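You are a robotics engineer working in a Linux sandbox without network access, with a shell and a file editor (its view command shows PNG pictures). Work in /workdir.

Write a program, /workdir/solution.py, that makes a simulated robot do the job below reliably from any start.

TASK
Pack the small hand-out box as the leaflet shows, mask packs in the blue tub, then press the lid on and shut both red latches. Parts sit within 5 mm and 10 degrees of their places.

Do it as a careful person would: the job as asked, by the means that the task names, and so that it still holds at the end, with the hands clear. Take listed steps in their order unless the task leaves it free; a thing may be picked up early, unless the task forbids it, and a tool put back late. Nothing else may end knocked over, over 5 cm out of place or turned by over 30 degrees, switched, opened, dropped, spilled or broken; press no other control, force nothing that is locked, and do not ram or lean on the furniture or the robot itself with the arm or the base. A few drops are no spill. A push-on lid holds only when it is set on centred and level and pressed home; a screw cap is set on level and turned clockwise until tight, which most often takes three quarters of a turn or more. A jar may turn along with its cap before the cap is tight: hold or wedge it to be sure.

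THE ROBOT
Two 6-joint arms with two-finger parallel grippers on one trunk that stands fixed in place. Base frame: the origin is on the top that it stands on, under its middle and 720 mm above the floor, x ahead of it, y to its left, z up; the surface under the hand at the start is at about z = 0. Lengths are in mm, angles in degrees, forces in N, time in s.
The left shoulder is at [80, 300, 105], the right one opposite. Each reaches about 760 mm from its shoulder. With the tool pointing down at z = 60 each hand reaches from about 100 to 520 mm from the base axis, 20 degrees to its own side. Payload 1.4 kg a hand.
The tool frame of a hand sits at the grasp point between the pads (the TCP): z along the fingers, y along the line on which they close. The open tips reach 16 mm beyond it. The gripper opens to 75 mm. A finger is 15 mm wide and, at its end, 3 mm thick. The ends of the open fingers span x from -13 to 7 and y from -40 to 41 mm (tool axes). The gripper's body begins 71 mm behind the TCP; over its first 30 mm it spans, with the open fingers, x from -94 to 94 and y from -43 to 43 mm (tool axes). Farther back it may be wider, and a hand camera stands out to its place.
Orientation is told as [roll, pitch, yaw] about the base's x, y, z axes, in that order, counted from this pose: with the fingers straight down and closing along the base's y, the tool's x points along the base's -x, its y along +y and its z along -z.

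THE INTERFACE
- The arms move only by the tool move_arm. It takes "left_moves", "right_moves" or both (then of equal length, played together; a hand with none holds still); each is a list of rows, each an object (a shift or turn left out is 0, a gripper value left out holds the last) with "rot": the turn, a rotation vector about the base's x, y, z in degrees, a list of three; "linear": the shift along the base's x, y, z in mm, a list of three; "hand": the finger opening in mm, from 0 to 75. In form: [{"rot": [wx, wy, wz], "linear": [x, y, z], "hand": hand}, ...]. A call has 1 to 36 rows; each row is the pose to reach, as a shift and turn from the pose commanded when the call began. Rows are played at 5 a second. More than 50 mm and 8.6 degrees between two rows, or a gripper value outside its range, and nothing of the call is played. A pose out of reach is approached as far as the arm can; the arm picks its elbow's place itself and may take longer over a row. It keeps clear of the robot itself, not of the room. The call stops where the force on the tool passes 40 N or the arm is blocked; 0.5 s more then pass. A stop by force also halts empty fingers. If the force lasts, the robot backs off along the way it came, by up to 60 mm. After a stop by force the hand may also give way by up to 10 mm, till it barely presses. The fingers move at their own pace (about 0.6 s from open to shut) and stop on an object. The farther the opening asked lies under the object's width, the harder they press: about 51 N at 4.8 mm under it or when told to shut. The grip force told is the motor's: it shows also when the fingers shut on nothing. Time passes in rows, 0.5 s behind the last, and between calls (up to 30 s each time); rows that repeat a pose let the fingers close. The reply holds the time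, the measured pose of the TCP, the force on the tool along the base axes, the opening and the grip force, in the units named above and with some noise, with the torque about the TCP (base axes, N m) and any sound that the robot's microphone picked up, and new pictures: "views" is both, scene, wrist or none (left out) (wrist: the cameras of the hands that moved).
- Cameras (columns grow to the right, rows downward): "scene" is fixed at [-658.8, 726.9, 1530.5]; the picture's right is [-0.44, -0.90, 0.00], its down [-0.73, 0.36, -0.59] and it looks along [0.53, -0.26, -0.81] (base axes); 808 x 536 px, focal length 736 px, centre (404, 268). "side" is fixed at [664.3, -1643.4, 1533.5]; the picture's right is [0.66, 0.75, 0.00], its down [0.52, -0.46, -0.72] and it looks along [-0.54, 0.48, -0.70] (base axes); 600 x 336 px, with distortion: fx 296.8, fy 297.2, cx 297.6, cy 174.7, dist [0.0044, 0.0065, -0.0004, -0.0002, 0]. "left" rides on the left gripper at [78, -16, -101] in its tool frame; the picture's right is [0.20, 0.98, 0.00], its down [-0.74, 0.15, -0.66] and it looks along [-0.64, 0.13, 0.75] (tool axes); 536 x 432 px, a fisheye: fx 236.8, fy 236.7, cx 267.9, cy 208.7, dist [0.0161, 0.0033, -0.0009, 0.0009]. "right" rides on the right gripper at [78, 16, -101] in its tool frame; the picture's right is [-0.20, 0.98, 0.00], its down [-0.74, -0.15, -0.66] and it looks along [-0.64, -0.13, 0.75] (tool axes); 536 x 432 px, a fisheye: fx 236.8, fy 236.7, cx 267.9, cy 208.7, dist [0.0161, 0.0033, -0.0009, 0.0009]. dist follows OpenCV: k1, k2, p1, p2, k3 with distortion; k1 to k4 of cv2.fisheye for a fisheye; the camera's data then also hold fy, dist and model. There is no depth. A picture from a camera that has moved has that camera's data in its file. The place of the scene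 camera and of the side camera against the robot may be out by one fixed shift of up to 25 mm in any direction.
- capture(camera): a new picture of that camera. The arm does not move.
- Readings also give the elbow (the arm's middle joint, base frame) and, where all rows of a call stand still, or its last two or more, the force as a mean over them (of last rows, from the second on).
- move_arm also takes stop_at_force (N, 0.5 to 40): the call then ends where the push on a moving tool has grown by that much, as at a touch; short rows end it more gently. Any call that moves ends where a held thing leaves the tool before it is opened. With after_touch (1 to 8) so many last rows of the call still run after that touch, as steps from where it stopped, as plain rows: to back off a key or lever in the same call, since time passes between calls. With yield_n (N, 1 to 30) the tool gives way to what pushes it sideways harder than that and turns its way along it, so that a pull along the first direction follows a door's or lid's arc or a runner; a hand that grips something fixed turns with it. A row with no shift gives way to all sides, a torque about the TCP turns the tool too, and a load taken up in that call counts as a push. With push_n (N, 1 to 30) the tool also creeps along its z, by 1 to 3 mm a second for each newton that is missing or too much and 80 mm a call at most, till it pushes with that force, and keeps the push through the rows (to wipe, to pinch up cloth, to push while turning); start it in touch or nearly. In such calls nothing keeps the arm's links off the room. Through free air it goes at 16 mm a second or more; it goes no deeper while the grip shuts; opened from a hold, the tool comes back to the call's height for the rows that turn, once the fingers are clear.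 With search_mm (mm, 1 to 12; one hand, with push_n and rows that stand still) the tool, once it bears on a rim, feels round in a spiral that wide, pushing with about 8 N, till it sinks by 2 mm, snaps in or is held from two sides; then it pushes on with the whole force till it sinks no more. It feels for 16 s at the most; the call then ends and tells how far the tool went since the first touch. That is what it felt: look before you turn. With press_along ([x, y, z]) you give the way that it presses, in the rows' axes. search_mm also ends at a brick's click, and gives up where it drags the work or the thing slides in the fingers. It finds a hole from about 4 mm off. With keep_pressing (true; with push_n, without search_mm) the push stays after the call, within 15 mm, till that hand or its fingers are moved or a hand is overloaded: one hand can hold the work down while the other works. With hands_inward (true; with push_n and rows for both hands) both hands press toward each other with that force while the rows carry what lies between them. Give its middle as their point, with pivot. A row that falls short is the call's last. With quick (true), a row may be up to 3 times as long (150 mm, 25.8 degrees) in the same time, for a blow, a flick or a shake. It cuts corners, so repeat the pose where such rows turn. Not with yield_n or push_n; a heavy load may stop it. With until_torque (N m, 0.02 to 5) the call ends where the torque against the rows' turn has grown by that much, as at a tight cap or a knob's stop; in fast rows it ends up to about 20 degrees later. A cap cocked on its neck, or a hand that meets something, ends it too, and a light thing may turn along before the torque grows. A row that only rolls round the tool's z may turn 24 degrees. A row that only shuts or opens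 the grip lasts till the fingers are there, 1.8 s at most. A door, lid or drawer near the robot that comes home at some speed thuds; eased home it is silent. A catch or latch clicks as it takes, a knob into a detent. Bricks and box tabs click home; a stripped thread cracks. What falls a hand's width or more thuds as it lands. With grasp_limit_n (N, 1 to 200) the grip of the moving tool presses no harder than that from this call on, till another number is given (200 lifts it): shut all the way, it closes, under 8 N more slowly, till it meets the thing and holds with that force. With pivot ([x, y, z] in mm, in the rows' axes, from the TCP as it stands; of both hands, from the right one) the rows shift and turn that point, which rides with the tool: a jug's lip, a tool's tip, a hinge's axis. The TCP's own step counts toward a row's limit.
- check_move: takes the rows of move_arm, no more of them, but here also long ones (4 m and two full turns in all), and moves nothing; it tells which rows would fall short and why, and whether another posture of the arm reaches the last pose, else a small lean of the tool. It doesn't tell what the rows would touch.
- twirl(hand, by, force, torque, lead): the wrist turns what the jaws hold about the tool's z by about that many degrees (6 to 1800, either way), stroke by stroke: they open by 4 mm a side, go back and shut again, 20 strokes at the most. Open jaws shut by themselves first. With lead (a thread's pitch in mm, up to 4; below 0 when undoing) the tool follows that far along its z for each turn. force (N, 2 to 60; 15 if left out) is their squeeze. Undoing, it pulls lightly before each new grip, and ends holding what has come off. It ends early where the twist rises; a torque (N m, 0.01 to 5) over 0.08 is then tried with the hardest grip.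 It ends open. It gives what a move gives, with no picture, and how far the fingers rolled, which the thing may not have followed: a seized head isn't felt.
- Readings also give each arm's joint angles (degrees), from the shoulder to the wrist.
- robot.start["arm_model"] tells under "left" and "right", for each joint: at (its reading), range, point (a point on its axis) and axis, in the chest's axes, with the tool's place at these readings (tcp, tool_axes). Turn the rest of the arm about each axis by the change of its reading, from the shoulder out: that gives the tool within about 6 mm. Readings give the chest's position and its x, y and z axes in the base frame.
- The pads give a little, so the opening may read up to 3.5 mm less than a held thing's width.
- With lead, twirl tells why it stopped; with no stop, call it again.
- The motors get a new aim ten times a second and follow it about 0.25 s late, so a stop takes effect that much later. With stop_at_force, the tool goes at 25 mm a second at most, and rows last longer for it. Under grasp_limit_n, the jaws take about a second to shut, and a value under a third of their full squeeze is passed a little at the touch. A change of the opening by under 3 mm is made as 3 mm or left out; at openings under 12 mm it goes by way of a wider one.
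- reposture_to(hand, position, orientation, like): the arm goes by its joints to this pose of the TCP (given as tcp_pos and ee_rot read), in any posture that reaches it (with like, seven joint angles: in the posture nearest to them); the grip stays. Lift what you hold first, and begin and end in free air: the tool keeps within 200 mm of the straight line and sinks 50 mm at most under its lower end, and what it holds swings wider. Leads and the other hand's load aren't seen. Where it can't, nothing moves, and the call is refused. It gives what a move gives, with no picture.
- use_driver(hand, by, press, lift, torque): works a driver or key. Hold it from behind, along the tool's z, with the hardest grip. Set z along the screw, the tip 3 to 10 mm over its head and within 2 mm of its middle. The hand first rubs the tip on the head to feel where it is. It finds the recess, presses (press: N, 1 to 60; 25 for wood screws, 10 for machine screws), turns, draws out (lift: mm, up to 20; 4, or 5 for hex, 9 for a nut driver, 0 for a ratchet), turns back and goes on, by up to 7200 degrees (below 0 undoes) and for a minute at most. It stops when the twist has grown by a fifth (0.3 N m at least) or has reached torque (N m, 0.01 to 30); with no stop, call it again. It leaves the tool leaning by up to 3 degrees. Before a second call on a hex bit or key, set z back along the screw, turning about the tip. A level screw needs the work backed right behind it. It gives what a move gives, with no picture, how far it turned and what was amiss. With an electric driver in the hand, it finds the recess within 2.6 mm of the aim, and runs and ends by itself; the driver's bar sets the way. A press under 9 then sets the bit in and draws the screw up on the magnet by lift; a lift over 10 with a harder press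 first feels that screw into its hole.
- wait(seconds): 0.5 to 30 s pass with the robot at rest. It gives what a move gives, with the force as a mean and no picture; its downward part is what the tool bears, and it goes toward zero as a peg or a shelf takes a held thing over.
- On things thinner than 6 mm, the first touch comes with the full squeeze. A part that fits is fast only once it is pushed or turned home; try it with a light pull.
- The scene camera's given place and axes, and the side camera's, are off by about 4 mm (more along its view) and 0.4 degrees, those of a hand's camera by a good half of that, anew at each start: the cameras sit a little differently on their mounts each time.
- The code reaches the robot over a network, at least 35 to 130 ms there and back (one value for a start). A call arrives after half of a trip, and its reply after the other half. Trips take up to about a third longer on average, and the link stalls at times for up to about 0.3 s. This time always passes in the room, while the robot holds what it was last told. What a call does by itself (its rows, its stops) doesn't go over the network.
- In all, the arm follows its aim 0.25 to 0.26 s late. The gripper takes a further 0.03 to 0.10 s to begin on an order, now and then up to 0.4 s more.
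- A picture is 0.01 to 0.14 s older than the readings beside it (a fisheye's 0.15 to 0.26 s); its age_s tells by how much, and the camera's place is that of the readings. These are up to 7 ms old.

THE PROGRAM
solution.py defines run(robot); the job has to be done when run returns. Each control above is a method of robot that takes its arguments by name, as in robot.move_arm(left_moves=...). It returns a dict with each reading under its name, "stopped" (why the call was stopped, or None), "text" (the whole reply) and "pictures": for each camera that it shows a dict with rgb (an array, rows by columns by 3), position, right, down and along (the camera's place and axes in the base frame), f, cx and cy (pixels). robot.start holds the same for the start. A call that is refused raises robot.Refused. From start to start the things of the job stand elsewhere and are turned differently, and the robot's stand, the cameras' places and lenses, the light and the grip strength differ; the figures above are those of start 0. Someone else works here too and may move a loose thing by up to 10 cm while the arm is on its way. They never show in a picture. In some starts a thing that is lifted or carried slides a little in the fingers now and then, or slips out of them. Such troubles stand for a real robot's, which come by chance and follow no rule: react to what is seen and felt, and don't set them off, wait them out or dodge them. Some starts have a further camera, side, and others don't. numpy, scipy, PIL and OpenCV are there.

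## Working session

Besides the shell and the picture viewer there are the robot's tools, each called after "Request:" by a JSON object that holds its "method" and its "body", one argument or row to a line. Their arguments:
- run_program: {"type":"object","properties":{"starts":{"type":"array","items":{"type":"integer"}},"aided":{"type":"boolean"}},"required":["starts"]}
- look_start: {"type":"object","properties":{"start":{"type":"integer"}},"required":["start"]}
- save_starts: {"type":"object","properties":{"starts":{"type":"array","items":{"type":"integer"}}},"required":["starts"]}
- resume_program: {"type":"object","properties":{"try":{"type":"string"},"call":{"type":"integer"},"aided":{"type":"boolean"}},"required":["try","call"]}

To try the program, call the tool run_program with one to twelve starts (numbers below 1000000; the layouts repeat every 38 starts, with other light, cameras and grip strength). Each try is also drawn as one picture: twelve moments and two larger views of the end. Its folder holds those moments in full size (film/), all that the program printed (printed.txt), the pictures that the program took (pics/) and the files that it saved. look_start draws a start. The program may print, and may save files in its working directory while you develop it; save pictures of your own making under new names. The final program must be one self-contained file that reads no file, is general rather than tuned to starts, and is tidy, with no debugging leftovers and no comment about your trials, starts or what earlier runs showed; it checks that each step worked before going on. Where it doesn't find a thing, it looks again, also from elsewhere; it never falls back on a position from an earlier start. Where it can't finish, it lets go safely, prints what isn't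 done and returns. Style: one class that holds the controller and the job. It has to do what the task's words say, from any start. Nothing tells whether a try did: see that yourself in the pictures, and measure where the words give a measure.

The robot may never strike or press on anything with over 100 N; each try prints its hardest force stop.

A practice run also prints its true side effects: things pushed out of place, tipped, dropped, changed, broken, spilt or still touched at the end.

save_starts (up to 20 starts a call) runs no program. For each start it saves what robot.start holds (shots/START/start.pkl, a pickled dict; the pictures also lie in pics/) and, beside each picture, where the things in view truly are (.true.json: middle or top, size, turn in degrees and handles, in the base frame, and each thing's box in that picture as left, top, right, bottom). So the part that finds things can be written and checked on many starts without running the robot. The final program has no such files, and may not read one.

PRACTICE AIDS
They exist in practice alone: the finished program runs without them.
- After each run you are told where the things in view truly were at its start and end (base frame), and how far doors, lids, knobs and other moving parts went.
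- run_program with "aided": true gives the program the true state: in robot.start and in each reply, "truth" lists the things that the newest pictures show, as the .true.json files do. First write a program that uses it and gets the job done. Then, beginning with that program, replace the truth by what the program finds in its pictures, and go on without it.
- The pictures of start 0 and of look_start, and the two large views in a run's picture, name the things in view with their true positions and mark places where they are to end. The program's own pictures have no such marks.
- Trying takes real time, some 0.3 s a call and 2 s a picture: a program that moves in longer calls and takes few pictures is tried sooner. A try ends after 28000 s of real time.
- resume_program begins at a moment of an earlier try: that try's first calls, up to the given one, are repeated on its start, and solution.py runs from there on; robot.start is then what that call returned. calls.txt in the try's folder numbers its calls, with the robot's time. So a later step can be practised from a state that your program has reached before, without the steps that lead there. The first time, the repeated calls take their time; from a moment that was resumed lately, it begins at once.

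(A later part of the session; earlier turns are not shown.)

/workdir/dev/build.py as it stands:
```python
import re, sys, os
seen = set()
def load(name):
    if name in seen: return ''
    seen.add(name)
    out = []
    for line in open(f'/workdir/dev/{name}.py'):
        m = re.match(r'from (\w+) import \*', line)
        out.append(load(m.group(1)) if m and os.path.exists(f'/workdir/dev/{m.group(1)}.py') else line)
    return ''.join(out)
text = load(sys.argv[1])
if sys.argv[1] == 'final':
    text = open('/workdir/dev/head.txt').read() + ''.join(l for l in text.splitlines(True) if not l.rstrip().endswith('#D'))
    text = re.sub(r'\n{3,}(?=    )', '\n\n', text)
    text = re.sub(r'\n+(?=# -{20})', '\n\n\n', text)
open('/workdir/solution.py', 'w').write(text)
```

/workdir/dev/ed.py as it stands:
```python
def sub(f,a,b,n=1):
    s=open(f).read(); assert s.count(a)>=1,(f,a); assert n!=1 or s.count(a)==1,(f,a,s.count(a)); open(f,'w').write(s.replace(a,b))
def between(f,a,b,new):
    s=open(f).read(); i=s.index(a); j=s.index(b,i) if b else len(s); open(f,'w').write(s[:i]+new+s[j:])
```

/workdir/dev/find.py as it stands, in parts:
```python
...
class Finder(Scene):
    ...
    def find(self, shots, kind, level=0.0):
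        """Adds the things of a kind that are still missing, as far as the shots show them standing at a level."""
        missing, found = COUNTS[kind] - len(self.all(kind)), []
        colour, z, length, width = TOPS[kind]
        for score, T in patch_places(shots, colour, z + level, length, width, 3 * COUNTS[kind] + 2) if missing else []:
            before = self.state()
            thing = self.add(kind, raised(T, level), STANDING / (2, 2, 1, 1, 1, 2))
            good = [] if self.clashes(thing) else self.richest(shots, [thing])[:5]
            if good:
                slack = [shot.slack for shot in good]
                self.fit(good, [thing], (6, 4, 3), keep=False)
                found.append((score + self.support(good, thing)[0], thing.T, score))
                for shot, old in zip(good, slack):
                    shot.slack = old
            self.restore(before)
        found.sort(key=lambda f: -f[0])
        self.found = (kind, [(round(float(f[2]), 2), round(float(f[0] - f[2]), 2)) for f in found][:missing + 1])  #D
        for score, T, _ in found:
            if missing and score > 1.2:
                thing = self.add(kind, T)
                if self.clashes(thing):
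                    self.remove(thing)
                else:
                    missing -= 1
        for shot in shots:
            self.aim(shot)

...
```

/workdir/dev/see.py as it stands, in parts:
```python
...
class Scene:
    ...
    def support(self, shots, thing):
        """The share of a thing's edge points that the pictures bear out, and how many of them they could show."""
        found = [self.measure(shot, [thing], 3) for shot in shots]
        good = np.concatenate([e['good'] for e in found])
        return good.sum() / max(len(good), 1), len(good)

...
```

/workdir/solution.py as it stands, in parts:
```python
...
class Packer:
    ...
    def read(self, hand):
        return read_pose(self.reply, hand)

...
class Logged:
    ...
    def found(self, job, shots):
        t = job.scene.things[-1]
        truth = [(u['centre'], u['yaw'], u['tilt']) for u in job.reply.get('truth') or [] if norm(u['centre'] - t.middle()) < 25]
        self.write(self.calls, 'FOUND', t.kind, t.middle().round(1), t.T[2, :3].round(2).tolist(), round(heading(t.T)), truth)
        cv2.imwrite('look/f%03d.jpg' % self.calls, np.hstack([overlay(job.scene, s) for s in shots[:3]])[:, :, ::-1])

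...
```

```bash
cd /workdir/dev; cp -r /workdir/dev /tmp/dev_bak8; cat > e.py <<'EOF'
from ed import *
sub('find.py', "found.append((score + self.support(good, thing)[0], thing.T, score))", "found.append((score + self.support(good, thing)[0], thing.T))")
sub('find.py', """        found.sort(key=lambda f: -f[0])
        self.found = (kind, [(round(float(f[2]), 2), round(float(f[0] - f[2]), 2)) for f in found][:missing + 1])  #D
        for score, T, _ in found:
""", """        for score, T in sorted(found, key=lambda f: -f[0]):
""")
EOF
PYTHONPATH=. python3 e.py; python3 build.py devrun; python3 -c "import ast;ast.parse(open('/workdir/solution.py').read())"; cat see.py
```

```text
from shapes import *

# ---------------------------------------------------------------- pictures

ROWS = 304


def hull(V, eye):
    """Those of the points V that make their outline as seen from eye, in order."""
    d = unit(V.mean(0) - eye)
    u = unit(np.cross(d, (0.31, 0.52, 0.8)))
    Q = (V - eye) @ np.column_stack([u, np.cross(d, u), d])
    order = cv2.convexHull((1000 * Q[:, :2] / np.maximum(Q[:, 2:], 1)).astype(np.float32), returnPoints=False).ravel()
    return np.r_[order, order[0]]


def spread(V, order, step):
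    """Evenly spaced places along a polyline: the two ends of each one's segment and its share of it."""
    a, b = order[:-1], order[1:]
    length = norm(V[b] - V[a])
    run = np.r_[0, np.cumsum(length)]
    n = max(1, int(run[-1] / step))
    s = (np.arange(n) + 0.5) * run[-1] / n
    k = np.searchsorted(run, s) - 1
    return a[k], b[k], ((s - run[k]) / length[k])[:, None]


def sample(image, uv):
    uv = uv.astype(np.float32)
    if uv.ndim == 2:
        return sample(image, uv[:, None])[:, 0]
    return cv2.remap(image, uv[..., 0], uv[..., 1], cv2.INTER_LINEAR, borderMode=cv2.BORDER_CONSTANT)


def behind(eye, P, T, blocks, spare):
    """For each point and each of the blocks at T: whether the block hides it, with so much to spare."""
    start = apply(inv(T), eye)
    ray = apply(inv(T), P) - start + 1e-6
    ends = (np.array(blocks)[None] - start) / ray[:, None, None]
    enter, leave = ends.min(2).max(2), ends.max(2).min(2)
    return (enter < leave) & (enter > 0) & (enter < (1 - spare / norm(ray))[:, None])


def ramp(x, low, high):
    return np.clip((x - low) / (high - low), 0, 1)


class Shot:
    """A hand camera's picture: its lens, its colour maps and the arm's readings."""

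    def __init__(self, hand, reply):
        pic = reply['pictures'][hand]
        self.hand, self.width = hand, reply[hand + '_width']
        self.q = ik(hand, read_pose(reply, hand))
        self.limbs = limbs(hand, read_pose(reply, hand))[:1] + limbs(other(hand), read_pose(reply, other(hand)))
        self.focal, self.centre = np.array([pic['f'], pic['fy']]), np.array([pic['cx'], pic['cy']])
        self.dist = np.r_[np.array(pic['dist'])[::-1], 1]
        self.rgb = pic['rgb'][:ROWS]
        self.slack = np.zeros(6)
        self.T = self.tool = self.clear = self.maps = self.patches = None

    def pixels(self, Q):
        r = np.hypot(Q[..., 0], Q[..., 1]) + 1e-9
        angle = np.arctan2(r, Q[..., 2])
        bent = angle * np.polyval(self.dist, np.minimum(angle * angle, 2.5))
        return Q[..., :2] * (bent / r)[..., None] * self.focal + self.centre

    def project(self, P):
        return self.pixels((P - self.T[:3, 3]) @ self.T[:3, :3])

    def sees(self, uv):
        return sample(self.clear, uv) > 0.9

    def paint(self, image, V, value):
        """Fills the outline of a convex body in an image."""
        a, b, f = spread(V, hull(V, self.T[:3, 3]), 2.0)
        cv2.fillPoly(image, [self.project(V[a] + (V[b] - V[a]) * f).astype(np.int32)], value)

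    def mask_hand(self):
        """Marks the pixels that lie in the lens's circle and not on the hand."""
        hidden = np.zeros(self.rgb.shape[:2], np.uint8)
        for V in [finger(self.width, s, k) for s in (1, -1) for k in range(3)] + [corners(slab(-90, 10, -48, 48, -75, -60))]:
            self.paint(hidden, apply(self.tool, V), 1)
        clear = np.zeros_like(hidden)
        cv2.circle(clear, tuple(self.centre.astype(int)), 260, 1, -1)
        clear[:2] = clear[-2:] = 0
        self.clear = (clear * (1 - cv2.dilate(hidden, np.ones((9, 9), np.uint8)))).astype(np.float32)

    def table_colours(self):
        x, y = np.meshgrid(np.arange(100, 520, 12.0), np.arange(-450, 600, 12.0))
        uv = self.project(np.c_[x.ravel(), y.ravel(), np.zeros(x.size)])
        uv = uv[self.sees(uv)]
        return sample(cv2.blur(self.rgb, (3, 3)), uv).astype(float) if len(uv) else np.zeros((0, 3))

    def develop(self, tint):
        """Contrast maps to find edges in, and maps of how much each pixel looks like each kind of thing."""
        image = cv2.GaussianBlur(self.rgb.astype(np.float32), (0, 0), 0.7) / tint.astype(np.float32)
        level = np.percentile(image.mean(2)[self.clear > 0], 75)
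        R, G, B = cv2.split(image / np.float32(level))
        Y = (R + G + B) / 3
        near, wide = cv2.GaussianBlur(Y, (0, 0), 3) + 0.1, cv2.GaussianBlur(Y, (0, 0), 10) + 0.1
        self.maps = [Y / wide, (G - R - 2 * np.maximum(B - G, 0)) / near, (B - R) / near, (R - B) / near, (R - G) / near,
                     -Y / wide, 3 * Y / wide]
        self.tones = np.dstack([R, G, B]) / near[..., None]
        u, v = (R - G) / (Y + 0.05), (G - B) / (Y + 0.05)
        blue = ramp(-u, 0.08, 0.22) * ramp(-v, 0.03, 0.13)
        self.hues = {GREEN: ramp(-u, 0.15, 0.35) * ramp(v, 0, 0.12), BLUE: blue, DARK: blue,
                     ORANGE: ramp(u, 0.25, 0.45) * ramp(v, 0.17, 0.32), RED: ramp(R - G - Y / 10, 0.02, 0.1) * ramp(0.4 * u - v, 0.02, 0.08)}
        lights = {GREEN: ramp(Y, 0.15, 0.3), BLUE: ramp(Y, 0.4, 0.6), DARK: ramp(-Y, -0.65, -0.45), ORANGE: ramp(Y, 0.25, 0.45), RED: 1}
        self.patches = {colour: self.hues[colour] * light for colour, light in lights.items()}

    def contrast(self, colour, uv, n, half, offsets):
        """How much each offset along n looks like the end of a patch of that colour or, with a half width, like a bright strip."""
        def at(o):
            return uv[:, None] + n[:, None] * o[..., None]

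        def fall(image, o):
            return sample(image, at(o - 0.8)) - sample(image, at(o + 0.8))

        offsets, image = np.broadcast_to(offsets, (len(uv), len(offsets))), self.maps[colour]
        if half.max() > 0:
            half = np.maximum(half, 1.2)[:, None]
            return np.sqrt(np.maximum(fall(image, offsets + half), 0) * np.maximum(-fall(image, offsets - half), 0))
        found = np.maximum(fall(image, offsets), 0)
        if colour in self.hues and colour != DARK:
            found += 0.35 * norm(fall(self.tones, offsets)) * sample(self.hues[colour], at(offsets - 2.2))
        return found


# ---------------------------------------------------------------- what is where

# An arm's errors: joint zeros, shift and tilt of its foot, the camera's mount, sag, joint gains.
ARM_SPREAD = np.array([1, 1, 1.2, 4, 3, 2.5] + [15, 10, 10, 0.7, 0.8] + [2.6, 2.6, 2.6, 0.25, 0.25, 0.25] + [0.1, 0.1, 0.35] + [0.006] * 6)
ARM_MEAN = np.array([0, 0.4, -0.6, 0, 0, 0] + [0, 0, -2, 0, -0.7] + [0, 0, 0, -0.1, -0.2, 0] + [-0.03, 0.03, 0.3]
                    + [-0.004, -0.001, 0.006, -0.002, 0.005, -0.001])
# What changes in them from one posture to the next.
ARM_DRIFT = np.array([0.06, 0.06, 0.08, 0.15, 0.15, 0.15] + [0.4, 0.4, 0.3] + [0] * 17)
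MOUNT = slice(11, 17)
NA = len(ARM_SPREAD)
SLACK = np.array([0.5, 0.5, 0.5, 0.15, 0.15, 0.15])
STANDING = np.array([12, 12, 0.3, 0.15, 0.15, 8])
EDGE_NOISE = 1.3


def joint_terms(q):
    """How each of the zeros, sags and gains bears on each joint."""
    lean, fore, pitch = np.radians([q[1], q[1] + q[2] - 90, q[1] + q[2] + q[3] - 180])
    wrist = -1.7 * np.sin(pitch)
    elbow = 4.9 * np.cos(fore - 0.24) + wrist
    sag = np.zeros((6, 3))
    sag[1, 0], sag[2, 1], sag[3, 2] = 8.5 * np.sin(lean) + elbow - 8.5, elbow - 5, wrist
    return np.hstack([np.eye(6), np.zeros((6, 11)), sag, np.diag(q - (0, 25, 73, 80, 90, 0))])


def pivoted(T, about):
    """The nudges of T for shifts and for turns about a point, as columns."""
    A = np.eye(6)
    A[:3, 3:] = np.radians(np.cross(np.eye(3), T[:3, 3] - about)).T
    return A


class Thing:
    """Something of the job. T is its pose in the base frame, or in the tool frame of its holder."""

    def __init__(self, kind, T):
        self.kind, self.T = kind, T
        self.holder = self.grip = None
        self.packed = self.knocked = False
        self.marks, self.solids, self.clear_solids = MARKS[kind], SOLIDS[kind], CLEAR_SOLIDS.get(kind, [])
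        self.bounds, self.tries = BOUNDS[kind], dict.fromkeys(SIDE, 0)

    def middle(self):
        return apply(self.T, MIDDLE[self.kind])

    def top(self):
        return apply(self.T, corners(self.bounds))[:, 2].max()

    def fallen(self):
        return self.T[2, 2] < 0.75

    def swings(self):
        """Whether it may turn between the pads. Small things only slide down, unless they have met something."""
        return self.knocked or self.kind in ('tub', 'lid')

    def play(self):
        """How much it is likely to move between the pads from one look to the next."""
        return np.array((1.2, 0.2, 1.4, 0.3, 1.4, 0.3) if self.swings() else (0.25, 0.1, 1.4, 0.15, 0.5, 0.15))


class Scene:
    """One joint estimate of the arms' errors and the things' poses, fitted to edges in the pictures."""

    def __init__(self, start):
        self.errors = {hand: ARM_MEAN for hand in SIDE}
        self.mount, self.tint, self.greys = {}, {}, {hand: [] for hand in SIDE}
        for hand in SIDE:
            pic = start['pictures'][hand]
            axes = Rotation.from_matrix(np.column_stack([pic['right'], pic['down'], pic['along']])).as_matrix()
            self.mount[hand] = inv(read_pose(start, hand)) @ pose(pic['position'], axes)
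        self.things, self.wall = [], 630
        self.cov = np.diag(np.tile(ARM_SPREAD, 2) ** 2)
        for hand in SIDE:
            A = np.zeros((3, 2 * NA))
            A[:, self.columns(hand)] = self.sensitivity(hand, ik(hand, polar(hand, 0, 340, 130)), np.eye(4))[:3]
            A[:, self.columns(hand)[MOUNT]] = 0
            self.cov = np.linalg.inv(np.linalg.inv(self.cov) + A.T @ A / 5.0 ** 2)

    def columns(self, what):
        if isinstance(what, str):
            return NA * list(SIDE).index(what) + np.arange(NA)
        return 2 * NA + 6 * self.things.index(what) + np.arange(6)

    def add(self, kind, T, spread_=STANDING):
        thing = Thing(kind, T)
        self.things.append(thing)
        self.cov = np.pad(self.cov, (0, 6))
        self.doubt(thing, spread_)
        return thing

    def remove(self, thing):
        columns = self.columns(thing)
        self.cov = np.delete(np.delete(self.cov, columns, 0), columns, 1)
        self.things.remove(thing)

    def doubt(self, what, by, anew=False):
        columns = self.columns(what)
        if anew:
            self.cov[columns] = self.cov[:, columns] = 0
        self.cov[columns, columns] += np.square(by)

    def loosen(self, things, by, about):
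        """Allows that the things have moved as one, by a shift and a turn about a point."""
        A = np.zeros((len(self.cov), 6))
        for thing in things:
            A[self.columns(thing)] = pivoted(thing.T, about)
        self.cov = self.cov + (A * np.square(by)) @ A.T

    def tie(self, thing, frame, place):
        """A thing stands at a place on a frame: it is as level as that, and from now on it moves with the frame."""
        thing.T = nudge(place, np.clip(gap(thing.T, place), -3, 3) * (1, 1, 0, 0, 0, 1))
        A = np.eye(len(self.cov))
        A[self.columns(thing)] = pivoted(thing.T, frame.T[:3, 3]) @ A[self.columns(frame)]
        self.cov = A @ self.cov @ A.T
        self.doubt(thing, (1, 1, 0.3, 0.4, 0.3, 0.7))

    def foot(self, hand):
        e, at = self.errors[hand], pose(shoulder(hand))
        return nudge(at, np.r_[e[6:11], 0]) @ inv(at)

    def true_pose(self, hand, q):
        """Where the tool really is when its joints read q."""
        return self.foot(hand) @ fk(hand, q + joint_terms(q) @ self.errors[hand])

    def joints_for(self, hand, T):
        """What the joints read when the tool really is at T."""
        true = ik(hand, inv(self.foot(hand)) @ T)
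        return true - joint_terms(true - self.errors[hand][:6]) @ self.errors[hand]

    def sensitivity(self, hand, q, mount):
        """The nudge of a frame on the tool for each of the arm's errors."""
        terms = joint_terms(q)
        points, axes, tool = chain(hand, q + terms @ self.errors[hand])
        at, R = apply(tool, mount[:3, 3]), tool[:3, :3]
        A = np.vstack([np.radians(np.cross(axes, at - points)).T, axes.T]) @ terms
        A[:3, 6:9], A[3:5, 9:11] = np.eye(3), np.eye(2)
        A[:3, 9:11] = np.radians(np.cross(np.eye(3)[:2], at - points[0])).T
        A[:3, 11:14] = A[3:, 14:17] = R
        return A

    def aim(self, shot):
        shot.tool = nudge(self.true_pose(shot.hand, shot.q), shot.slack)
        shot.T = shot.tool @ nudge(self.mount[shot.hand], self.errors[shot.hand][MOUNT])

    def shot(self, hand, reply):
        shot = Shot(hand, reply)
        self.aim(shot)
        shot.mask_hand()
        colours = shot.table_colours()
        colours = colours[(colours.min(1) > 50) & (colours.max(1) < 250)]
        self.greys[hand].append(colours[::4] / colours[::4].mean(1, keepdims=True))
        greys = np.vstack(self.greys[hand][:12])
        shot.develop(np.median(greys, 0) if len(greys) > 30 else np.ones(3))
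        return shot

    def place(self, thing, shot):
        return shot.tool @ thing.T if thing.holder else thing.T

    def hidden(self, shot, P, owner):
        """Which of the points lie behind an arm or a thing. Each is on the thing that owner tells.
        The clear box hides what stands behind it, but not what is in it."""
        eye = shot.T[:3, 3]
        out = np.any([behind(eye, P, T, blocks, 1).any(1) for T, blocks in shot.limbs], 0)
        for k, thing in enumerate(self.things):
            if thing.holder in (None, shot.hand):
                T = self.place(thing, shot)
                covered = behind(eye, P, T, thing.solids + thing.clear_solids, np.where(owner == k, 12, 1))
                within = np.all(np.abs(apply(inv(T), P))[:, :2] < thing.bounds[1, :2], 1) & (thing.kind == 'box')
                covered[(owner == k) | within, len(thing.solids):] = False
                out |= covered.any(1)
        return out

    def edges(self, shot, things):
        """Points along the things' marks that the shot can show, with the direction across each mark."""
        eye, parts = shot.T[:3, 3], []
        for thing in things:
            T = self.place(thing, shot)
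            local = apply(inv(T), eye)
            if thing.holder not in (None, shot.hand) or norm(local) > (800 if thing.kind == 'box' else 650):
                continue
            for k, (colour, half, V, facing) in enumerate(thing.marks):
                if half < 0 and shot.width > 1:
                    continue
                order = np.arange(len(V)) if half else hull(V, local)
                a, b, f = spread(V, order, 3.0 if colour == ORANGE or half < 0 else 6.0)
                P = V[a] + (V[b] - V[a]) * f
                across = unit(np.cross(V[b] - V[a], P - local))
                if np.sum(across * (P - V.mean(0))) < 0:
                    across = -across
                part = np.c_[P, apply(T, P), across @ T[:3, :3].T,
                             np.tile((self.things.index(thing), colour, half, k), (len(P), 1)), a, b, f]
                parts.append(part[np.sum(unit(P * facing) * unit(local - P), 1) > 0.36] if facing else part)
        E = np.vstack(parts) if parts else np.zeros((0, 16))
        if len(E):
            E = E[shot.sees(shot.project(E[:, 3:6])) | (E[:, 11] < 0)]
        if len(E):
            E = E[~self.hidden(shot, E[:, 3:6], E[:, 9])]
        uv = shot.project(E[:, 3:6])
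        step = shot.project(E[:, 3:6] + E[:, 6:9]) - uv
        return dict(local=E[:, :3], P=E[:, 3:6], across=E[:, 6:9], owner=E[:, 9].astype(int), colour=E[:, 10].astype(int),
                    uv=uv, n=unit(step), scale=norm(step), half=E[:, 11] * norm(step), mark=E[:, 12].astype(int), abf=E[:, 13:])

    def responses(self, shot, e, offsets):
        out = np.zeros((len(e['uv']), len(offsets)), np.float32)
        for colour, strip in set(zip(e['colour'], e['half'] > 0)):
            k = (e['colour'] == colour) & ((e['half'] > 0) == strip)
            out[k] = shot.contrast(colour, e['uv'][k], e['n'][k], e['half'][k], offsets)
        return out

    def measure(self, shot, things, reach):
        """Each edge point with how far off the picture shows it (pixels) and how clearly."""
        e = self.edges(shot, things)
        offsets = np.arange(-reach, reach + 0.1, 0.5)
        found = self.responses(shot, e, offsets)
        rows, last = np.arange(len(found)), len(offsets) - 2
        k = np.clip(np.argmax(found * np.exp(-(offsets / reach) ** 2), 1), 1, last)
        for _ in range(2):
            k = np.clip(k + np.sign(found[rows, k + 1] - found[rows, k]).clip(0).astype(int) - (found[rows, k - 1] > found[rows, k]), 1, last)
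        a, b, c = found[rows, k - 1], found[rows, k], found[rows, k + 1]
        e['off'] = offsets[k] + 0.5 * np.clip(0.5 * (a - c) / np.minimum(a - 2 * b + c, -1e-6), -1, 1)
        e['clarity'] = ramp(b, 0.025, np.where(e['colour'] == GREY, 0.08, 0.16)) * (b >= np.maximum(a, c))
        e['good'] = e['clarity'] * ramp(np.abs(e['off']) / np.maximum(e['scale'], 1.2), 1.6, 0.8)
        return e

    def slopes(self, e, about):
        """Pixels that each edge point moves across its mark for a nudge about a point."""
        g = e['across'] * e['scale'][:, None]
        return np.hstack([g, np.radians(np.cross(e['P'] - about, g))])

    def jacobian(self, shot, e):
        """Pixels that each edge point moves for each unknown; the last six columns are for the shot's own slack."""
        J = np.zeros((len(e['uv']), len(self.cov) + 6))
        arm = self.columns(shot.hand)
        J[:, arm] = -self.slopes(e, shot.T[:3, 3]) @ self.sensitivity(shot.hand, shot.q, self.mount[shot.hand])
        J[:, -6:] = -self.slopes(e, shot.tool[:3, 3])
        for owner in np.unique(e['owner']):
            thing, k = self.things[owner], np.flatnonzero(e['owner'] == owner)
            slopes = self.slopes(e, self.place(thing, shot)[:3, 3])[k]
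            if thing.holder:
                slopes = (slopes.reshape(-1, 3) @ shot.tool[:3, :3]).reshape(-1, 6)
                J[np.ix_(k, np.setdiff1d(np.arange(J.shape[1]), arm[MOUNT]))] = 0
            J[np.ix_(k, self.columns(thing))] = slopes
        return J

    def shift(self, step):
        for hand in SIDE:
            self.errors[hand] = self.errors[hand] + step[self.columns(hand)]
        for thing in self.things:
            thing.T = nudge(thing.T, step[self.columns(thing)])

    def state(self):
        return dict(self.errors), list(self.things), [thing.T for thing in self.things], self.cov.copy()

    def restore(self, state):
        self.errors, self.things, self.cov = dict(state[0]), list(state[1]), state[3].copy()
        for thing, T in zip(self.things, state[2]):
            thing.T = T

    def seek(self, shot, things):
        """Searches all that is still in doubt for the best match with one picture, and goes there."""
        self.aim(shot)
        e = self.edges(shot, things)
        if len(e['uv']) < 12:
            return
        offsets = np.arange(-40, 40.1, 0.5)
        found = np.minimum(self.responses(shot, e, offsets), np.where(e['colour'] == GREY, 0.15, 0.4)[:, None])
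        found = cv2.GaussianBlur(found, (0, 1), 2.5)
        found[:, [0, -1]] = 0
        L = np.linalg.cholesky(self.cov)
        U, S, V = (part[..., :8] if i < 2 else part[:8] for i, part in enumerate(np.linalg.svd(self.jacobian(shot, e)[:, :-6] @ L, False)))
        rng, rows = np.random.default_rng(0), np.arange(len(found))
        tries = np.vstack([np.zeros(8), rng.normal(size=(5000, 8))])
        for width in 0.55 ** np.arange(1, 8):
            at = np.clip(np.round(2 * (tries @ (U * S).T - offsets[0])).astype(int), 0, len(offsets) - 1)
            best = tries[np.argsort(0.05 * np.sum(tries ** 2, 1) - found[rows, at].sum(1))[:40]]
            tries = np.vstack([best, best[rng.integers(0, 40, 1500)] + rng.normal(size=(1500, 8)) * width])
        self.shift(L @ V.T @ best[0])
        self.aim(shot)

    def fit(self, shots, things, reaches=(5, 4, 3, 3), keep=True):
        """Draws the estimate toward the pictures. With keep, what they tell is also counted as known from now on."""
        prior = np.linalg.inv(self.cov)
        n = len(prior)
        moved = np.concatenate([np.zeros(n)] + [shot.slack for shot in shots])
        for reach in reaches:
            H = np.zeros((len(moved), len(moved)))
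            H[:n, :n], H[n:, n:] = prior, np.diag(np.tile(SLACK, len(shots)) ** -2)
            pull = -H @ moved
            for i, shot in enumerate(shots):
                self.aim(shot)
                e = shot.e = self.measure(shot, things, reach)
                J, k = self.jacobian(shot, e), np.r_[:n, n + 6 * i + np.arange(6)]
                weight = e['w'] = e['clarity'] / (1 + (e['off'] / (0.45 * reach)) ** 2) ** 2 / EDGE_NOISE ** 2
                H[np.ix_(k, k)] += J.T @ (J * weight[:, None])
                pull[k] += J.T @ (weight * e['off'])
            step = np.linalg.solve(H, pull)
            moved += step
            self.shift(step)
            for i, shot in enumerate(shots):
                shot.slack = moved[n + 6 * i:n + 6 * i + 6].copy()
                self.aim(shot)
        if keep:
            self.cov = np.linalg.inv(H)[:n, :n]

    def support(self, shots, thing):
        """The share of a thing's edge points that the pictures bear out, and how many of them they could show."""
        found = [self.measure(shot, [thing], 3) for shot in shots]
        good = np.concatenate([e['good'] for e in found])
        return good.sum() / max(len(good), 1), len(good)

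    def snap(self, shots, thing, axes, reaches=(8, 5, 3, 3)):
        """Draws one thing alone toward the pictures. The columns of axes are the nudges that it may take, each as large
        as is likely. Returns how much the pictures speak for the pose that it comes to."""
        moved = np.zeros(axes.shape[1])
        for reach in reaches:
            H, pull, evidence = np.eye(len(moved)), -moved, 0
            for shot in shots:
                e = self.measure(shot, [thing], reach)
                J = self.slopes(e, self.place(thing, shot)[:3, 3])
                J = (J.reshape(-1, 3) @ (shot.tool[:3, :3] if thing.holder else np.eye(3))).reshape(-1, 6) @ axes
                weight = e['clarity'] / (1 + (e['off'] / (0.45 * reach)) ** 2) ** 2 / EDGE_NOISE ** 2
                H, pull = H + J.T @ (J * weight[:, None]), pull + J.T @ (weight * e['off'])
                evidence += np.sum((e['good'] - 0.45) * np.minimum(e['scale'], 1.5))
            step = np.linalg.solve(H, pull)
            moved, thing.T = moved + step, nudge(thing.T, axes @ step)
        return evidence - 0.5 * moved @ moved
```

Request:
{"method": "run_program", "body": {
  "starts": [114,115,116,117,118,119,120,121]
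}}

```text
start 114: the program ran to its end; ended at 1401 s after 457 calls; force stops 0; side effects: none; picture: runs/035_start114/film.png
truly, at the start (base frame, mm): hand-out box middle [235.0, 209.0, 38.0], turned 91.0 degrees; mask tub middle [532.0, 252.0, 22.0], turned 92.0 degrees; face mask pack middle [592.0, 389.0, 28.0], turned -2.0 degrees; pocket wipes pack middle [162.0, -212.0, 28.0], turned -28.0 degrees; pocket gel bottle middle [430.0, -328.0, 33.0], turned 161.0 degrees; face mask pack middle [332.0, 448.0, 28.0], turned -6.0 degrees; pocket wipes pack middle [241.0, -81.0, 28.0], turned -72.0 degrees; pocket gel bottle middle [430.0, 100.0, 33.0], turned 90.0 degrees; face mask pack middle [181.0, 653.0, 28.0], turned -45.0 degrees; pocket wipes pack middle [491.0, -178.0, 28.0], turned 170.0 degrees; pocket gel bottle middle [409.0, 36.0, 33.0], turned -73.0 degrees; face mask pack middle [114.0, 417.0, 28.0], turned -8.0 degrees; pocket wipes pack middle [344.0, -54.0, 28.0], turned 138.0 degrees; pocket gel bottle middle [561.0, 135.0, 33.0], turned -133.0 degrees; face mask pack middle [234.0, 460.0, 28.0], turned 85.0 degrees; pocket wipes pack middle [311.0, -344.0, 28.0], turned -70.0 degrees
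truly, at the end (base frame, mm): hand-out box middle [245.0, 200.0, 38.0], turned 90.0 degrees; mask tub middle [243.0, 119.0, 26.0], turned 91.0 degrees; face mask pack middle [174.0, 117.0, 36.0], turned -89.0 degrees; pocket wipes pack middle [313.0, 231.0, 32.0], turned -90.0 degrees; pocket gel bottle middle [210.0, 302.0, 37.0], turned 46.0 degrees; face mask pack middle [242.0, 117.0, 36.0], turned -89.0 degrees; pocket wipes pack middle [244.0, 231.0, 32.0], turned -90.0 degrees; pocket gel bottle middle [279.0, 303.0, 37.0], turned -174.0 degrees; face mask pack middle [276.0, 118.0, 36.0], turned 91.0 degrees; pocket wipes pack middle [211.0, 231.0, 32.0], turned -89.0 degrees; pocket gel bottle middle [313.0, 303.0, 37.0], turned -40.0 degrees; face mask pack middle [310.0, 120.0, 36.0], turned -89.0 degrees; pocket wipes pack middle [279.0, 231.0, 32.0], turned 90.0 degrees; pocket gel bottle middle [245.0, 303.0, 37.0], turned -54.0 degrees; face mask pack middle [208.0, 117.0, 36.0], turned -89.0 degrees; pocket wipes pack middle [178.0, 231.0, 32.0], turned 90.0 degrees
Setback: a bottle would not go in
Setback: a bottle would not go in
The box is packed and shut.

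start 115: the program ran to its end; ended at 955 s after 328 calls; force stops 0; side effects: none; picture: runs/035_start115/film.png
truly, at the start (base frame, mm): hand-out box middle [298.0, 96.0, 38.0], turned -18.0 degrees; mask tub middle [667.0, 122.0, 22.0], turned -76.0 degrees; face mask pack middle [280.0, 291.0, 28.0], turned 4.0 degrees; pocket wipes pack middle [475.0, -177.0, 28.0], turned -112.0 degrees; pocket gel bottle middle [540.0, -72.0, 33.0], turned 86.0 degrees; face mask pack middle [552.0, 259.0, 28.0], turned -138.0 degrees; pocket wipes pack middle [202.0, -153.0, 28.0], turned -118.0 degrees; pocket gel bottle middle [550.0, -141.0, 33.0], turned -71.0 degrees; face mask pack middle [244.0, 458.0, 28.0], turned -25.0 degrees; pocket wipes pack middle [307.0, -205.0, 28.0], turned 11.0 degrees; pocket gel bottle middle [456.0, -416.0, 33.0], turned 26.0 degrees; face mask pack middle [415.0, 303.0, 28.0], turned 152.0 degrees; pocket wipes pack middle [439.0, -291.0, 28.0], turned 158.0 degrees; pocket gel bottle middle [351.0, -134.0, 33.0], turned 2.0 degrees; face mask pack middle [254.0, 353.0, 28.0], turned 9.0 degrees; pocket wipes pack middle [355.0, -446.0, 28.0], turned 137.0 degrees
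truly, at the end (base frame, mm): hand-out box middle [300.0, 92.0, 38.0], turned -19.0 degrees; mask tub middle [222.0, 116.0, 26.0], turned 163.0 degrees; face mask pack middle [232.0, 149.0, 36.0], turned -17.0 degrees; pocket wipes pack middle [352.0, 147.0, 32.0], turned -19.0 degrees; pocket gel bottle middle [421.0, 123.0, 37.0], turned 129.0 degrees; face mask pack middle [200.0, 51.0, 36.0], turned 163.0 degrees; pocket wipes pack middle [341.0, 115.0, 32.0], turned -19.0 degrees; pocket gel bottle middle [410.0, 91.0, 37.0], turned 1.0 degrees; face mask pack middle [242.0, 180.0, 36.0], turned -17.0 degrees; pocket wipes pack middle [321.0, 48.0, 32.0], turned -18.0 degrees; pocket gel bottle middle [378.0, -6.0, 37.0], turned 118.0 degrees; face mask pack middle [212.0, 84.0, 36.0], turned 163.0 degrees; pocket wipes pack middle [311.0, 15.0, 32.0], turned 162.0 degrees; pocket gel bottle middle [389.0, 27.0, 37.0], turned -14.0 degrees; face mask pack middle [222.0, 117.0, 36.0], turned -17.0 degrees; pocket wipes pack middle [331.0, 81.0, 32.0], turned 162.0 degrees
The box is packed and shut.

start 116: the program ran to its end; ended at 910 s after 306 calls; force stops 0; side effects: none; picture: runs/035_start116/film.png
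truly, at the start (base frame, mm): hand-out box middle [320.0, 0.0, 38.0], turned -84.0 degrees; mask tub middle [571.0, 86.0, 22.0], turned -173.0 degrees; face mask pack middle [334.0, 208.0, 28.0], turned 167.0 degrees; pocket wipes pack middle [463.0, -222.0, 28.0], turned 1.0 degrees; pocket gel bottle middle [488.0, -154.0, 33.0], turned 127.0 degrees; face mask pack middle [336.0, 265.0, 28.0], turned 2.0 degrees; pocket wipes pack middle [315.0, -244.0, 28.0], turned -83.0 degrees; pocket gel bottle middle [454.0, -319.0, 33.0], turned 87.0 degrees; face mask pack middle [224.0, 455.0, 28.0], turned -57.0 degrees; pocket wipes pack middle [329.0, -364.0, 28.0], turned 80.0 degrees; pocket gel bottle middle [450.0, -367.0, 33.0], turned 56.0 degrees; face mask pack middle [138.0, 222.0, 28.0], turned -92.0 degrees; pocket wipes pack middle [398.0, -347.0, 28.0], turned -96.0 degrees; pocket gel bottle middle [466.0, -517.0, 33.0], turned 86.0 degrees; face mask pack middle [353.0, 417.0, 28.0], turned -74.0 degrees; pocket wipes pack middle [273.0, -537.0, 28.0], turned 91.0 degrees
truly, at the end (base frame, mm): hand-out box middle [319.0, 2.0, 38.0], turned -85.0 degrees; mask tub middle [309.0, 84.0, 26.0], turned -85.0 degrees; face mask pack middle [241.0, 78.0, 36.0], turned 95.0 degrees; pocket wipes pack middle [321.0, -29.0, 32.0], turned 95.0 degrees; pocket gel bottle middle [328.0, -101.0, 37.0], turned 119.0 degrees; face mask pack middle [275.0, 80.0, 36.0], turned -84.0 degrees; pocket wipes pack middle [389.0, -27.0, 32.0], turned -85.0 degrees; pocket gel bottle middle [260.0, -106.0, 37.0], turned 180.0 degrees; face mask pack middle [309.0, 83.0, 36.0], turned 95.0 degrees; pocket wipes pack middle [355.0, -27.0, 32.0], turned -85.0 degrees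; pocket gel bottle middle [294.0, -102.0, 37.0], turned 166.0 degrees; face mask pack middle [376.0, 92.0, 36.0], turned -85.0 degrees; pocket wipes pack middle [253.0, -35.0, 32.0], turned -85.0 degrees; pocket gel bottle middle [361.0, -96.0, 37.0], turned -150.0 degrees; face mask pack middle [344.0, 86.0, 36.0], turned 95.0 degrees; pocket wipes pack middle [287.0, -32.0, 32.0], turned -85.0 degrees
The box is packed and shut.

start 117: the program ran to its end; ended at 1012 s after 341 calls; force stops 0; side effects: none; picture: runs/035_start117/film.png
truly, at the start (base frame, mm): hand-out box middle [275.0, 5.0, 38.0], turned -84.0 degrees; mask tub middle [528.0, 49.0, 22.0], turned 160.0 degrees; face mask pack middle [195.0, 203.0, 28.0], turned 176.0 degrees; pocket wipes pack middle [471.0, -215.0, 28.0], turned -152.0 degrees; pocket gel bottle middle [487.0, -327.0, 33.0], turned 21.0 degrees; face mask pack middle [330.0, 292.0, 28.0], turned 21.0 degrees; pocket wipes pack middle [170.0, -250.0, 28.0], turned -172.0 degrees; pocket gel bottle middle [449.0, -434.0, 33.0], turned -21.0 degrees; face mask pack middle [302.0, 345.0, 28.0], turned 2.0 degrees; pocket wipes pack middle [206.0, -513.0, 28.0], turned -45.0 degrees; pocket gel bottle middle [540.0, -348.0, 33.0], turned -177.0 degrees; face mask pack middle [351.0, 546.0, 28.0], turned -92.0 degrees; pocket wipes pack middle [287.0, -305.0, 28.0], turned 154.0 degrees; pocket gel bottle middle [321.0, -464.0, 33.0], turned -95.0 degrees; face mask pack middle [171.0, 371.0, 28.0], turned -9.0 degrees; pocket wipes pack middle [406.0, -567.0, 28.0], turned -27.0 degrees
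truly, at the end (base frame, mm): hand-out box middle [276.0, 3.0, 38.0], turned -84.0 degrees; mask tub middle [266.0, 82.0, 26.0], turned -85.0 degrees; face mask pack middle [334.0, 88.0, 36.0], turned -85.0 degrees; pocket wipes pack middle [312.0, -25.0, 32.0], turned -85.0 degrees; pocket gel bottle middle [320.0, -96.0, 37.0], turned 32.0 degrees; face mask pack middle [265.0, 80.0, 36.0], turned -85.0 degrees; pocket wipes pack middle [211.0, -35.0, 32.0], turned -85.0 degrees; pocket gel bottle middle [286.0, -101.0, 37.0], turned -4.0 degrees; face mask pack middle [231.0, 78.0, 36.0], turned -84.0 degrees; pocket wipes pack middle [244.0, -32.0, 32.0], turned 96.0 degrees; pocket gel bottle middle [355.0, -92.0, 37.0], turned -174.0 degrees; face mask pack middle [298.0, 85.0, 36.0], turned 95.0 degrees; pocket wipes pack middle [278.0, -28.0, 32.0], turned -84.0 degrees; pocket gel bottle middle [217.0, -106.0, 37.0], turned 35.0 degrees; face mask pack middle [198.0, 74.0, 36.0], turned -85.0 degrees; pocket wipes pack middle [345.0, -22.0, 32.0], turned 96.0 degrees
Setback: a wipes slipped out of the fingers
The box is packed and shut.

start 118: the program ran to its end; ended at 913 s after 309 calls; force stops 0; side effects: none; picture: runs/035_start118/film.png
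truly, at the start (base frame, mm): hand-out box middle [248.0, 17.0, 38.0], turned 102.0 degrees; mask tub middle [631.0, 37.0, 22.0], turned 133.0 degrees; face mask pack middle [305.0, 237.0, 28.0], turned -14.0 degrees; pocket wipes pack middle [404.0, -267.0, 28.0], turned 59.0 degrees; pocket gel bottle middle [461.0, 64.0, 33.0], turned -175.0 degrees; face mask pack middle [319.0, 288.0, 28.0], turned -6.0 degrees; pocket wipes pack middle [234.0, -328.0, 28.0], turned 68.0 degrees; pocket gel bottle middle [414.0, -415.0, 33.0], turned 14.0 degrees; face mask pack middle [331.0, 404.0, 28.0], turned -60.0 degrees; pocket wipes pack middle [480.0, -409.0, 28.0], turned 61.0 degrees; pocket gel bottle middle [422.0, -45.0, 33.0], turned -113.0 degrees; face mask pack middle [338.0, 558.0, 28.0], turned 119.0 degrees; pocket wipes pack middle [531.0, -193.0, 28.0], turned -77.0 degrees; pocket gel bottle middle [478.0, -202.0, 33.0], turned -110.0 degrees; face mask pack middle [149.0, 410.0, 28.0], turned 128.0 degrees; pocket wipes pack middle [313.0, -425.0, 28.0], turned -169.0 degrees
truly, at the end (base frame, mm): hand-out box middle [247.0, 15.0, 38.0], turned 102.0 degrees; mask tub middle [266.0, -64.0, 26.0], turned 102.0 degrees; face mask pack middle [266.0, -65.0, 36.0], turned -78.0 degrees; pocket wipes pack middle [240.0, 46.0, 32.0], turned 102.0 degrees; pocket gel bottle middle [225.0, 115.0, 37.0], turned 139.0 degrees; face mask pack middle [234.0, -71.0, 36.0], turned -78.0 degrees; pocket wipes pack middle [274.0, 53.0, 32.0], turned 102.0 degrees; pocket gel bottle middle [192.0, 110.0, 37.0], turned 134.0 degrees; face mask pack middle [201.0, -80.0, 36.0], turned -78.0 degrees; pocket wipes pack middle [173.0, 32.0, 32.0], turned 102.0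 degrees; pocket gel bottle middle [291.0, 132.0, 37.0], turned -39.0 degrees; face mask pack middle [298.0, -55.0, 36.0], turned -78.0 degrees; pocket wipes pack middle [306.0, 60.0, 32.0], turned -78.0 degrees; pocket gel bottle middle [158.0, 103.0, 37.0], turned -20.0 degrees; face mask pack middle [333.0, -51.0, 36.0], turned -78.0 degrees; pocket wipes pack middle [207.0, 39.0, 32.0], turned -78.0 degrees
The box is packed and shut.

start 119: the program ran to its end; ended at 1130 s after 392 calls; force stops 0; side effects: none; picture: runs/035_start119/film.png
truly, at the start (base frame, mm): hand-out box middle [243.0, -66.0, 38.0], turned 11.0 degrees; mask tub middle [556.0, -68.0, 22.0], turned 177.0 degrees; face mask pack middle [425.0, 134.0, 28.0], turned -5.0 degrees; pocket wipes pack middle [483.0, -449.0, 28.0], turned -74.0 degrees; pocket gel bottle middle [351.0, -424.0, 33.0], turned 8.0 degrees; face mask pack middle [384.0, 217.0, 28.0], turned 15.0 degrees; pocket wipes pack middle [430.0, -301.0, 28.0], turned 89.0 degrees; pocket gel bottle middle [234.0, -310.0, 33.0], turned 47.0 degrees; face mask pack middle [219.0, 186.0, 28.0], turned 147.0 degrees; pocket wipes pack middle [343.0, -294.0, 28.0], turned -63.0 degrees; pocket gel bottle middle [457.0, -621.0, 33.0], turned 73.0 degrees; face mask pack middle [432.0, 391.0, 28.0], turned 64.0 degrees; pocket wipes pack middle [221.0, -457.0, 28.0], turned -118.0 degrees; pocket gel bottle middle [512.0, -299.0, 33.0], turned 127.0 degrees; face mask pack middle [175.0, 309.0, 28.0], turned 64.0 degrees; pocket wipes pack middle [250.0, -653.0, 28.0], turned -165.0 degrees
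truly, at the end (base frame, mm): hand-out box middle [249.0, -63.0, 38.0], turned 13.0 degrees; mask tub middle [171.0, -78.0, 26.0], turned 13.0 degrees; face mask pack middle [173.0, -77.0, 36.0], turned 13.0 degrees; pocket wipes pack middle [295.0, -123.0, 32.0], turned 13.0 degrees; pocket gel bottle middle [356.0, -74.0, 37.0], turned 40.0 degrees; face mask pack middle [157.0, -10.0, 36.0], turned 13.0 degrees; pocket wipes pack middle [273.0, -23.0, 32.0], turned 13.0 degrees; pocket gel bottle middle [351.0, -40.0, 37.0], turned 107.0 degrees; face mask pack middle [164.0, -43.0, 36.0], turned -167.0 degrees; pocket wipes pack middle [265.0, 12.0, 32.0], turned 13.0 degrees; pocket gel bottle middle [366.0, -107.0, 37.0], turned 118.0 degrees; face mask pack middle [179.0, -110.0, 36.0], turned 13.0 degrees; pocket wipes pack middle [288.0, -90.0, 32.0], turned 13.0 degrees; pocket gel bottle middle [335.0, 26.0, 37.0], turned 135.0 degrees; face mask pack middle [185.0, -145.0, 36.0], turned 13.0 degrees; pocket wipes pack middle [280.0, -57.0, 32.0], turned -167.0 degrees
Setback: a wipes would not go in
The box is packed and shut.

start 120: the program ran to its end; ended at 927 s after 319 calls; force stops 0; side effects: none; picture: runs/035_start120/film.png
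truly, at the start (base frame, mm): hand-out box middle [302.0, 112.0, 38.0], turned -87.0 degrees; mask tub middle [630.0, 115.0, 22.0], turned 159.0 degrees; face mask pack middle [303.0, 334.0, 28.0], turned 20.0 degrees; pocket wipes pack middle [249.0, -115.0, 28.0], turned 143.0 degrees; pocket gel bottle middle [420.0, -368.0, 33.0], turned 66.0 degrees; face mask pack middle [300.0, 390.0, 28.0], turned 3.0 degrees; pocket wipes pack middle [482.0, -272.0, 28.0], turned -92.0 degrees; pocket gel bottle middle [419.0, -121.0, 33.0], turned 120.0 degrees; face mask pack middle [277.0, 452.0, 28.0], turned 4.0 degrees; pocket wipes pack middle [311.0, -212.0, 28.0], turned 143.0 degrees; pocket gel bottle middle [505.0, -153.0, 33.0], turned 66.0 degrees; face mask pack middle [329.0, 522.0, 28.0], turned 0.0 degrees; pocket wipes pack middle [433.0, -447.0, 28.0], turned -130.0 degrees; pocket gel bottle middle [408.0, -180.0, 33.0], turned 7.0 degrees; face mask pack middle [234.0, 585.0, 28.0], turned -23.0 degrees; pocket wipes pack middle [298.0, -377.0, 28.0], turned -107.0 degrees
truly, at the end (base frame, mm): hand-out box middle [301.0, 111.0, 38.0], turned -87.0 degrees; mask tub middle [294.0, 191.0, 26.0], turned -88.0 degrees; face mask pack middle [362.0, 193.0, 36.0], turned -88.0 degrees; pocket wipes pack middle [267.0, 76.0, 32.0], turned 93.0 degrees; pocket gel bottle middle [238.0, 4.0, 37.0], turned 175.0 degrees; face mask pack middle [259.0, 188.0, 36.0], turned -88.0 degrees; pocket wipes pack middle [370.0, 79.0, 32.0], turned -87.0 degrees; pocket gel bottle middle [306.0, 9.0, 37.0], turned -176.0 degrees; face mask pack middle [294.0, 190.0, 36.0], turned -87.0 degrees; pocket wipes pack middle [301.0, 77.0, 32.0], turned -87.0 degrees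; pocket gel bottle middle [339.0, 11.0, 37.0], turned 148.0 degrees; face mask pack middle [327.0, 193.0, 36.0], turned -88.0 degrees; pocket wipes pack middle [234.0, 72.0, 32.0], turned -87.0 degrees; pocket gel bottle middle [271.0, 7.0, 37.0], turned 86.0 degrees; face mask pack middle [225.0, 189.0, 36.0], turned -87.0 degrees; pocket wipes pack middle [335.0, 77.0, 32.0], turned 93.0 degrees
The box is packed and shut.

start 121: the program ran to its end; ended at 921 s after 311 calls; force stops 0; side effects: none; picture: runs/035_start121/film.png
truly, at the start (base frame, mm): hand-out box middle [264.0, 143.0, 38.0], turned 94.0 degrees; mask tub middle [653.0, 259.0, 22.0], turned 163.0 degrees; face mask pack middle [397.0, 514.0, 28.0], turned -89.0 degrees; pocket wipes pack middle [464.0, 185.0, 28.0], turned 8.0 degrees; pocket gel bottle middle [474.0, -187.0, 33.0], turned -97.0 degrees; face mask pack middle [227.0, 374.0, 28.0], turned 16.0 degrees; pocket wipes pack middle [480.0, -20.0, 28.0], turned 133.0 degrees; pocket gel bottle middle [344.0, -109.0, 33.0], turned 71.0 degrees; face mask pack middle [264.0, 484.0, 28.0], turned 101.0 degrees; pocket wipes pack middle [324.0, -251.0, 28.0], turned 87.0 degrees; pocket gel bottle middle [141.0, -194.0, 33.0], turned -28.0 degrees; face mask pack middle [166.0, 675.0, 28.0], turned -19.0 degrees; pocket wipes pack middle [401.0, -267.0, 28.0], turned -61.0 degrees; pocket gel bottle middle [480.0, -132.0, 33.0], turned 136.0 degrees; face mask pack middle [394.0, 710.0, 28.0], turned 80.0 degrees; pocket wipes pack middle [191.0, -122.0, 28.0], turned -14.0 degrees
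truly, at the end (base frame, mm): hand-out box middle [263.0, 137.0, 38.0], turned 93.0 degrees; mask tub middle [266.0, 56.0, 26.0], turned 93.0 degrees; face mask pack middle [265.0, 54.0, 36.0], turned 93.0 degrees; pocket wipes pack middle [227.0, 167.0, 32.0], turned -86.0 degrees; pocket gel bottle middle [257.0, 239.0, 37.0], turned -23.0 degrees; face mask pack middle [197.0, 53.0, 36.0], turned -87.0 degrees; pocket wipes pack middle [328.0, 173.0, 32.0], turned 93.0 degrees; pocket gel bottle middle [290.0, 242.0, 37.0], turned 48.0 degrees; face mask pack middle [232.0, 52.0, 36.0], turned -87.0 degrees; pocket wipes pack middle [294.0, 171.0, 32.0], turned 93.0 degrees; pocket gel bottle middle [325.0, 243.0, 37.0], turned 104.0 degrees; face mask pack middle [300.0, 59.0, 36.0], turned 93.0 degrees; pocket wipes pack middle [192.0, 166.0, 32.0], turned 94.0 degrees; pocket gel bottle middle [222.0, 237.0, 37.0], turned -160.0 degrees; face mask pack middle [335.0, 58.0, 36.0], turned -87.0 degrees; pocket wipes pack middle [260.0, 169.0, 32.0], turned -86.0 degrees
The box is packed and shut.
```

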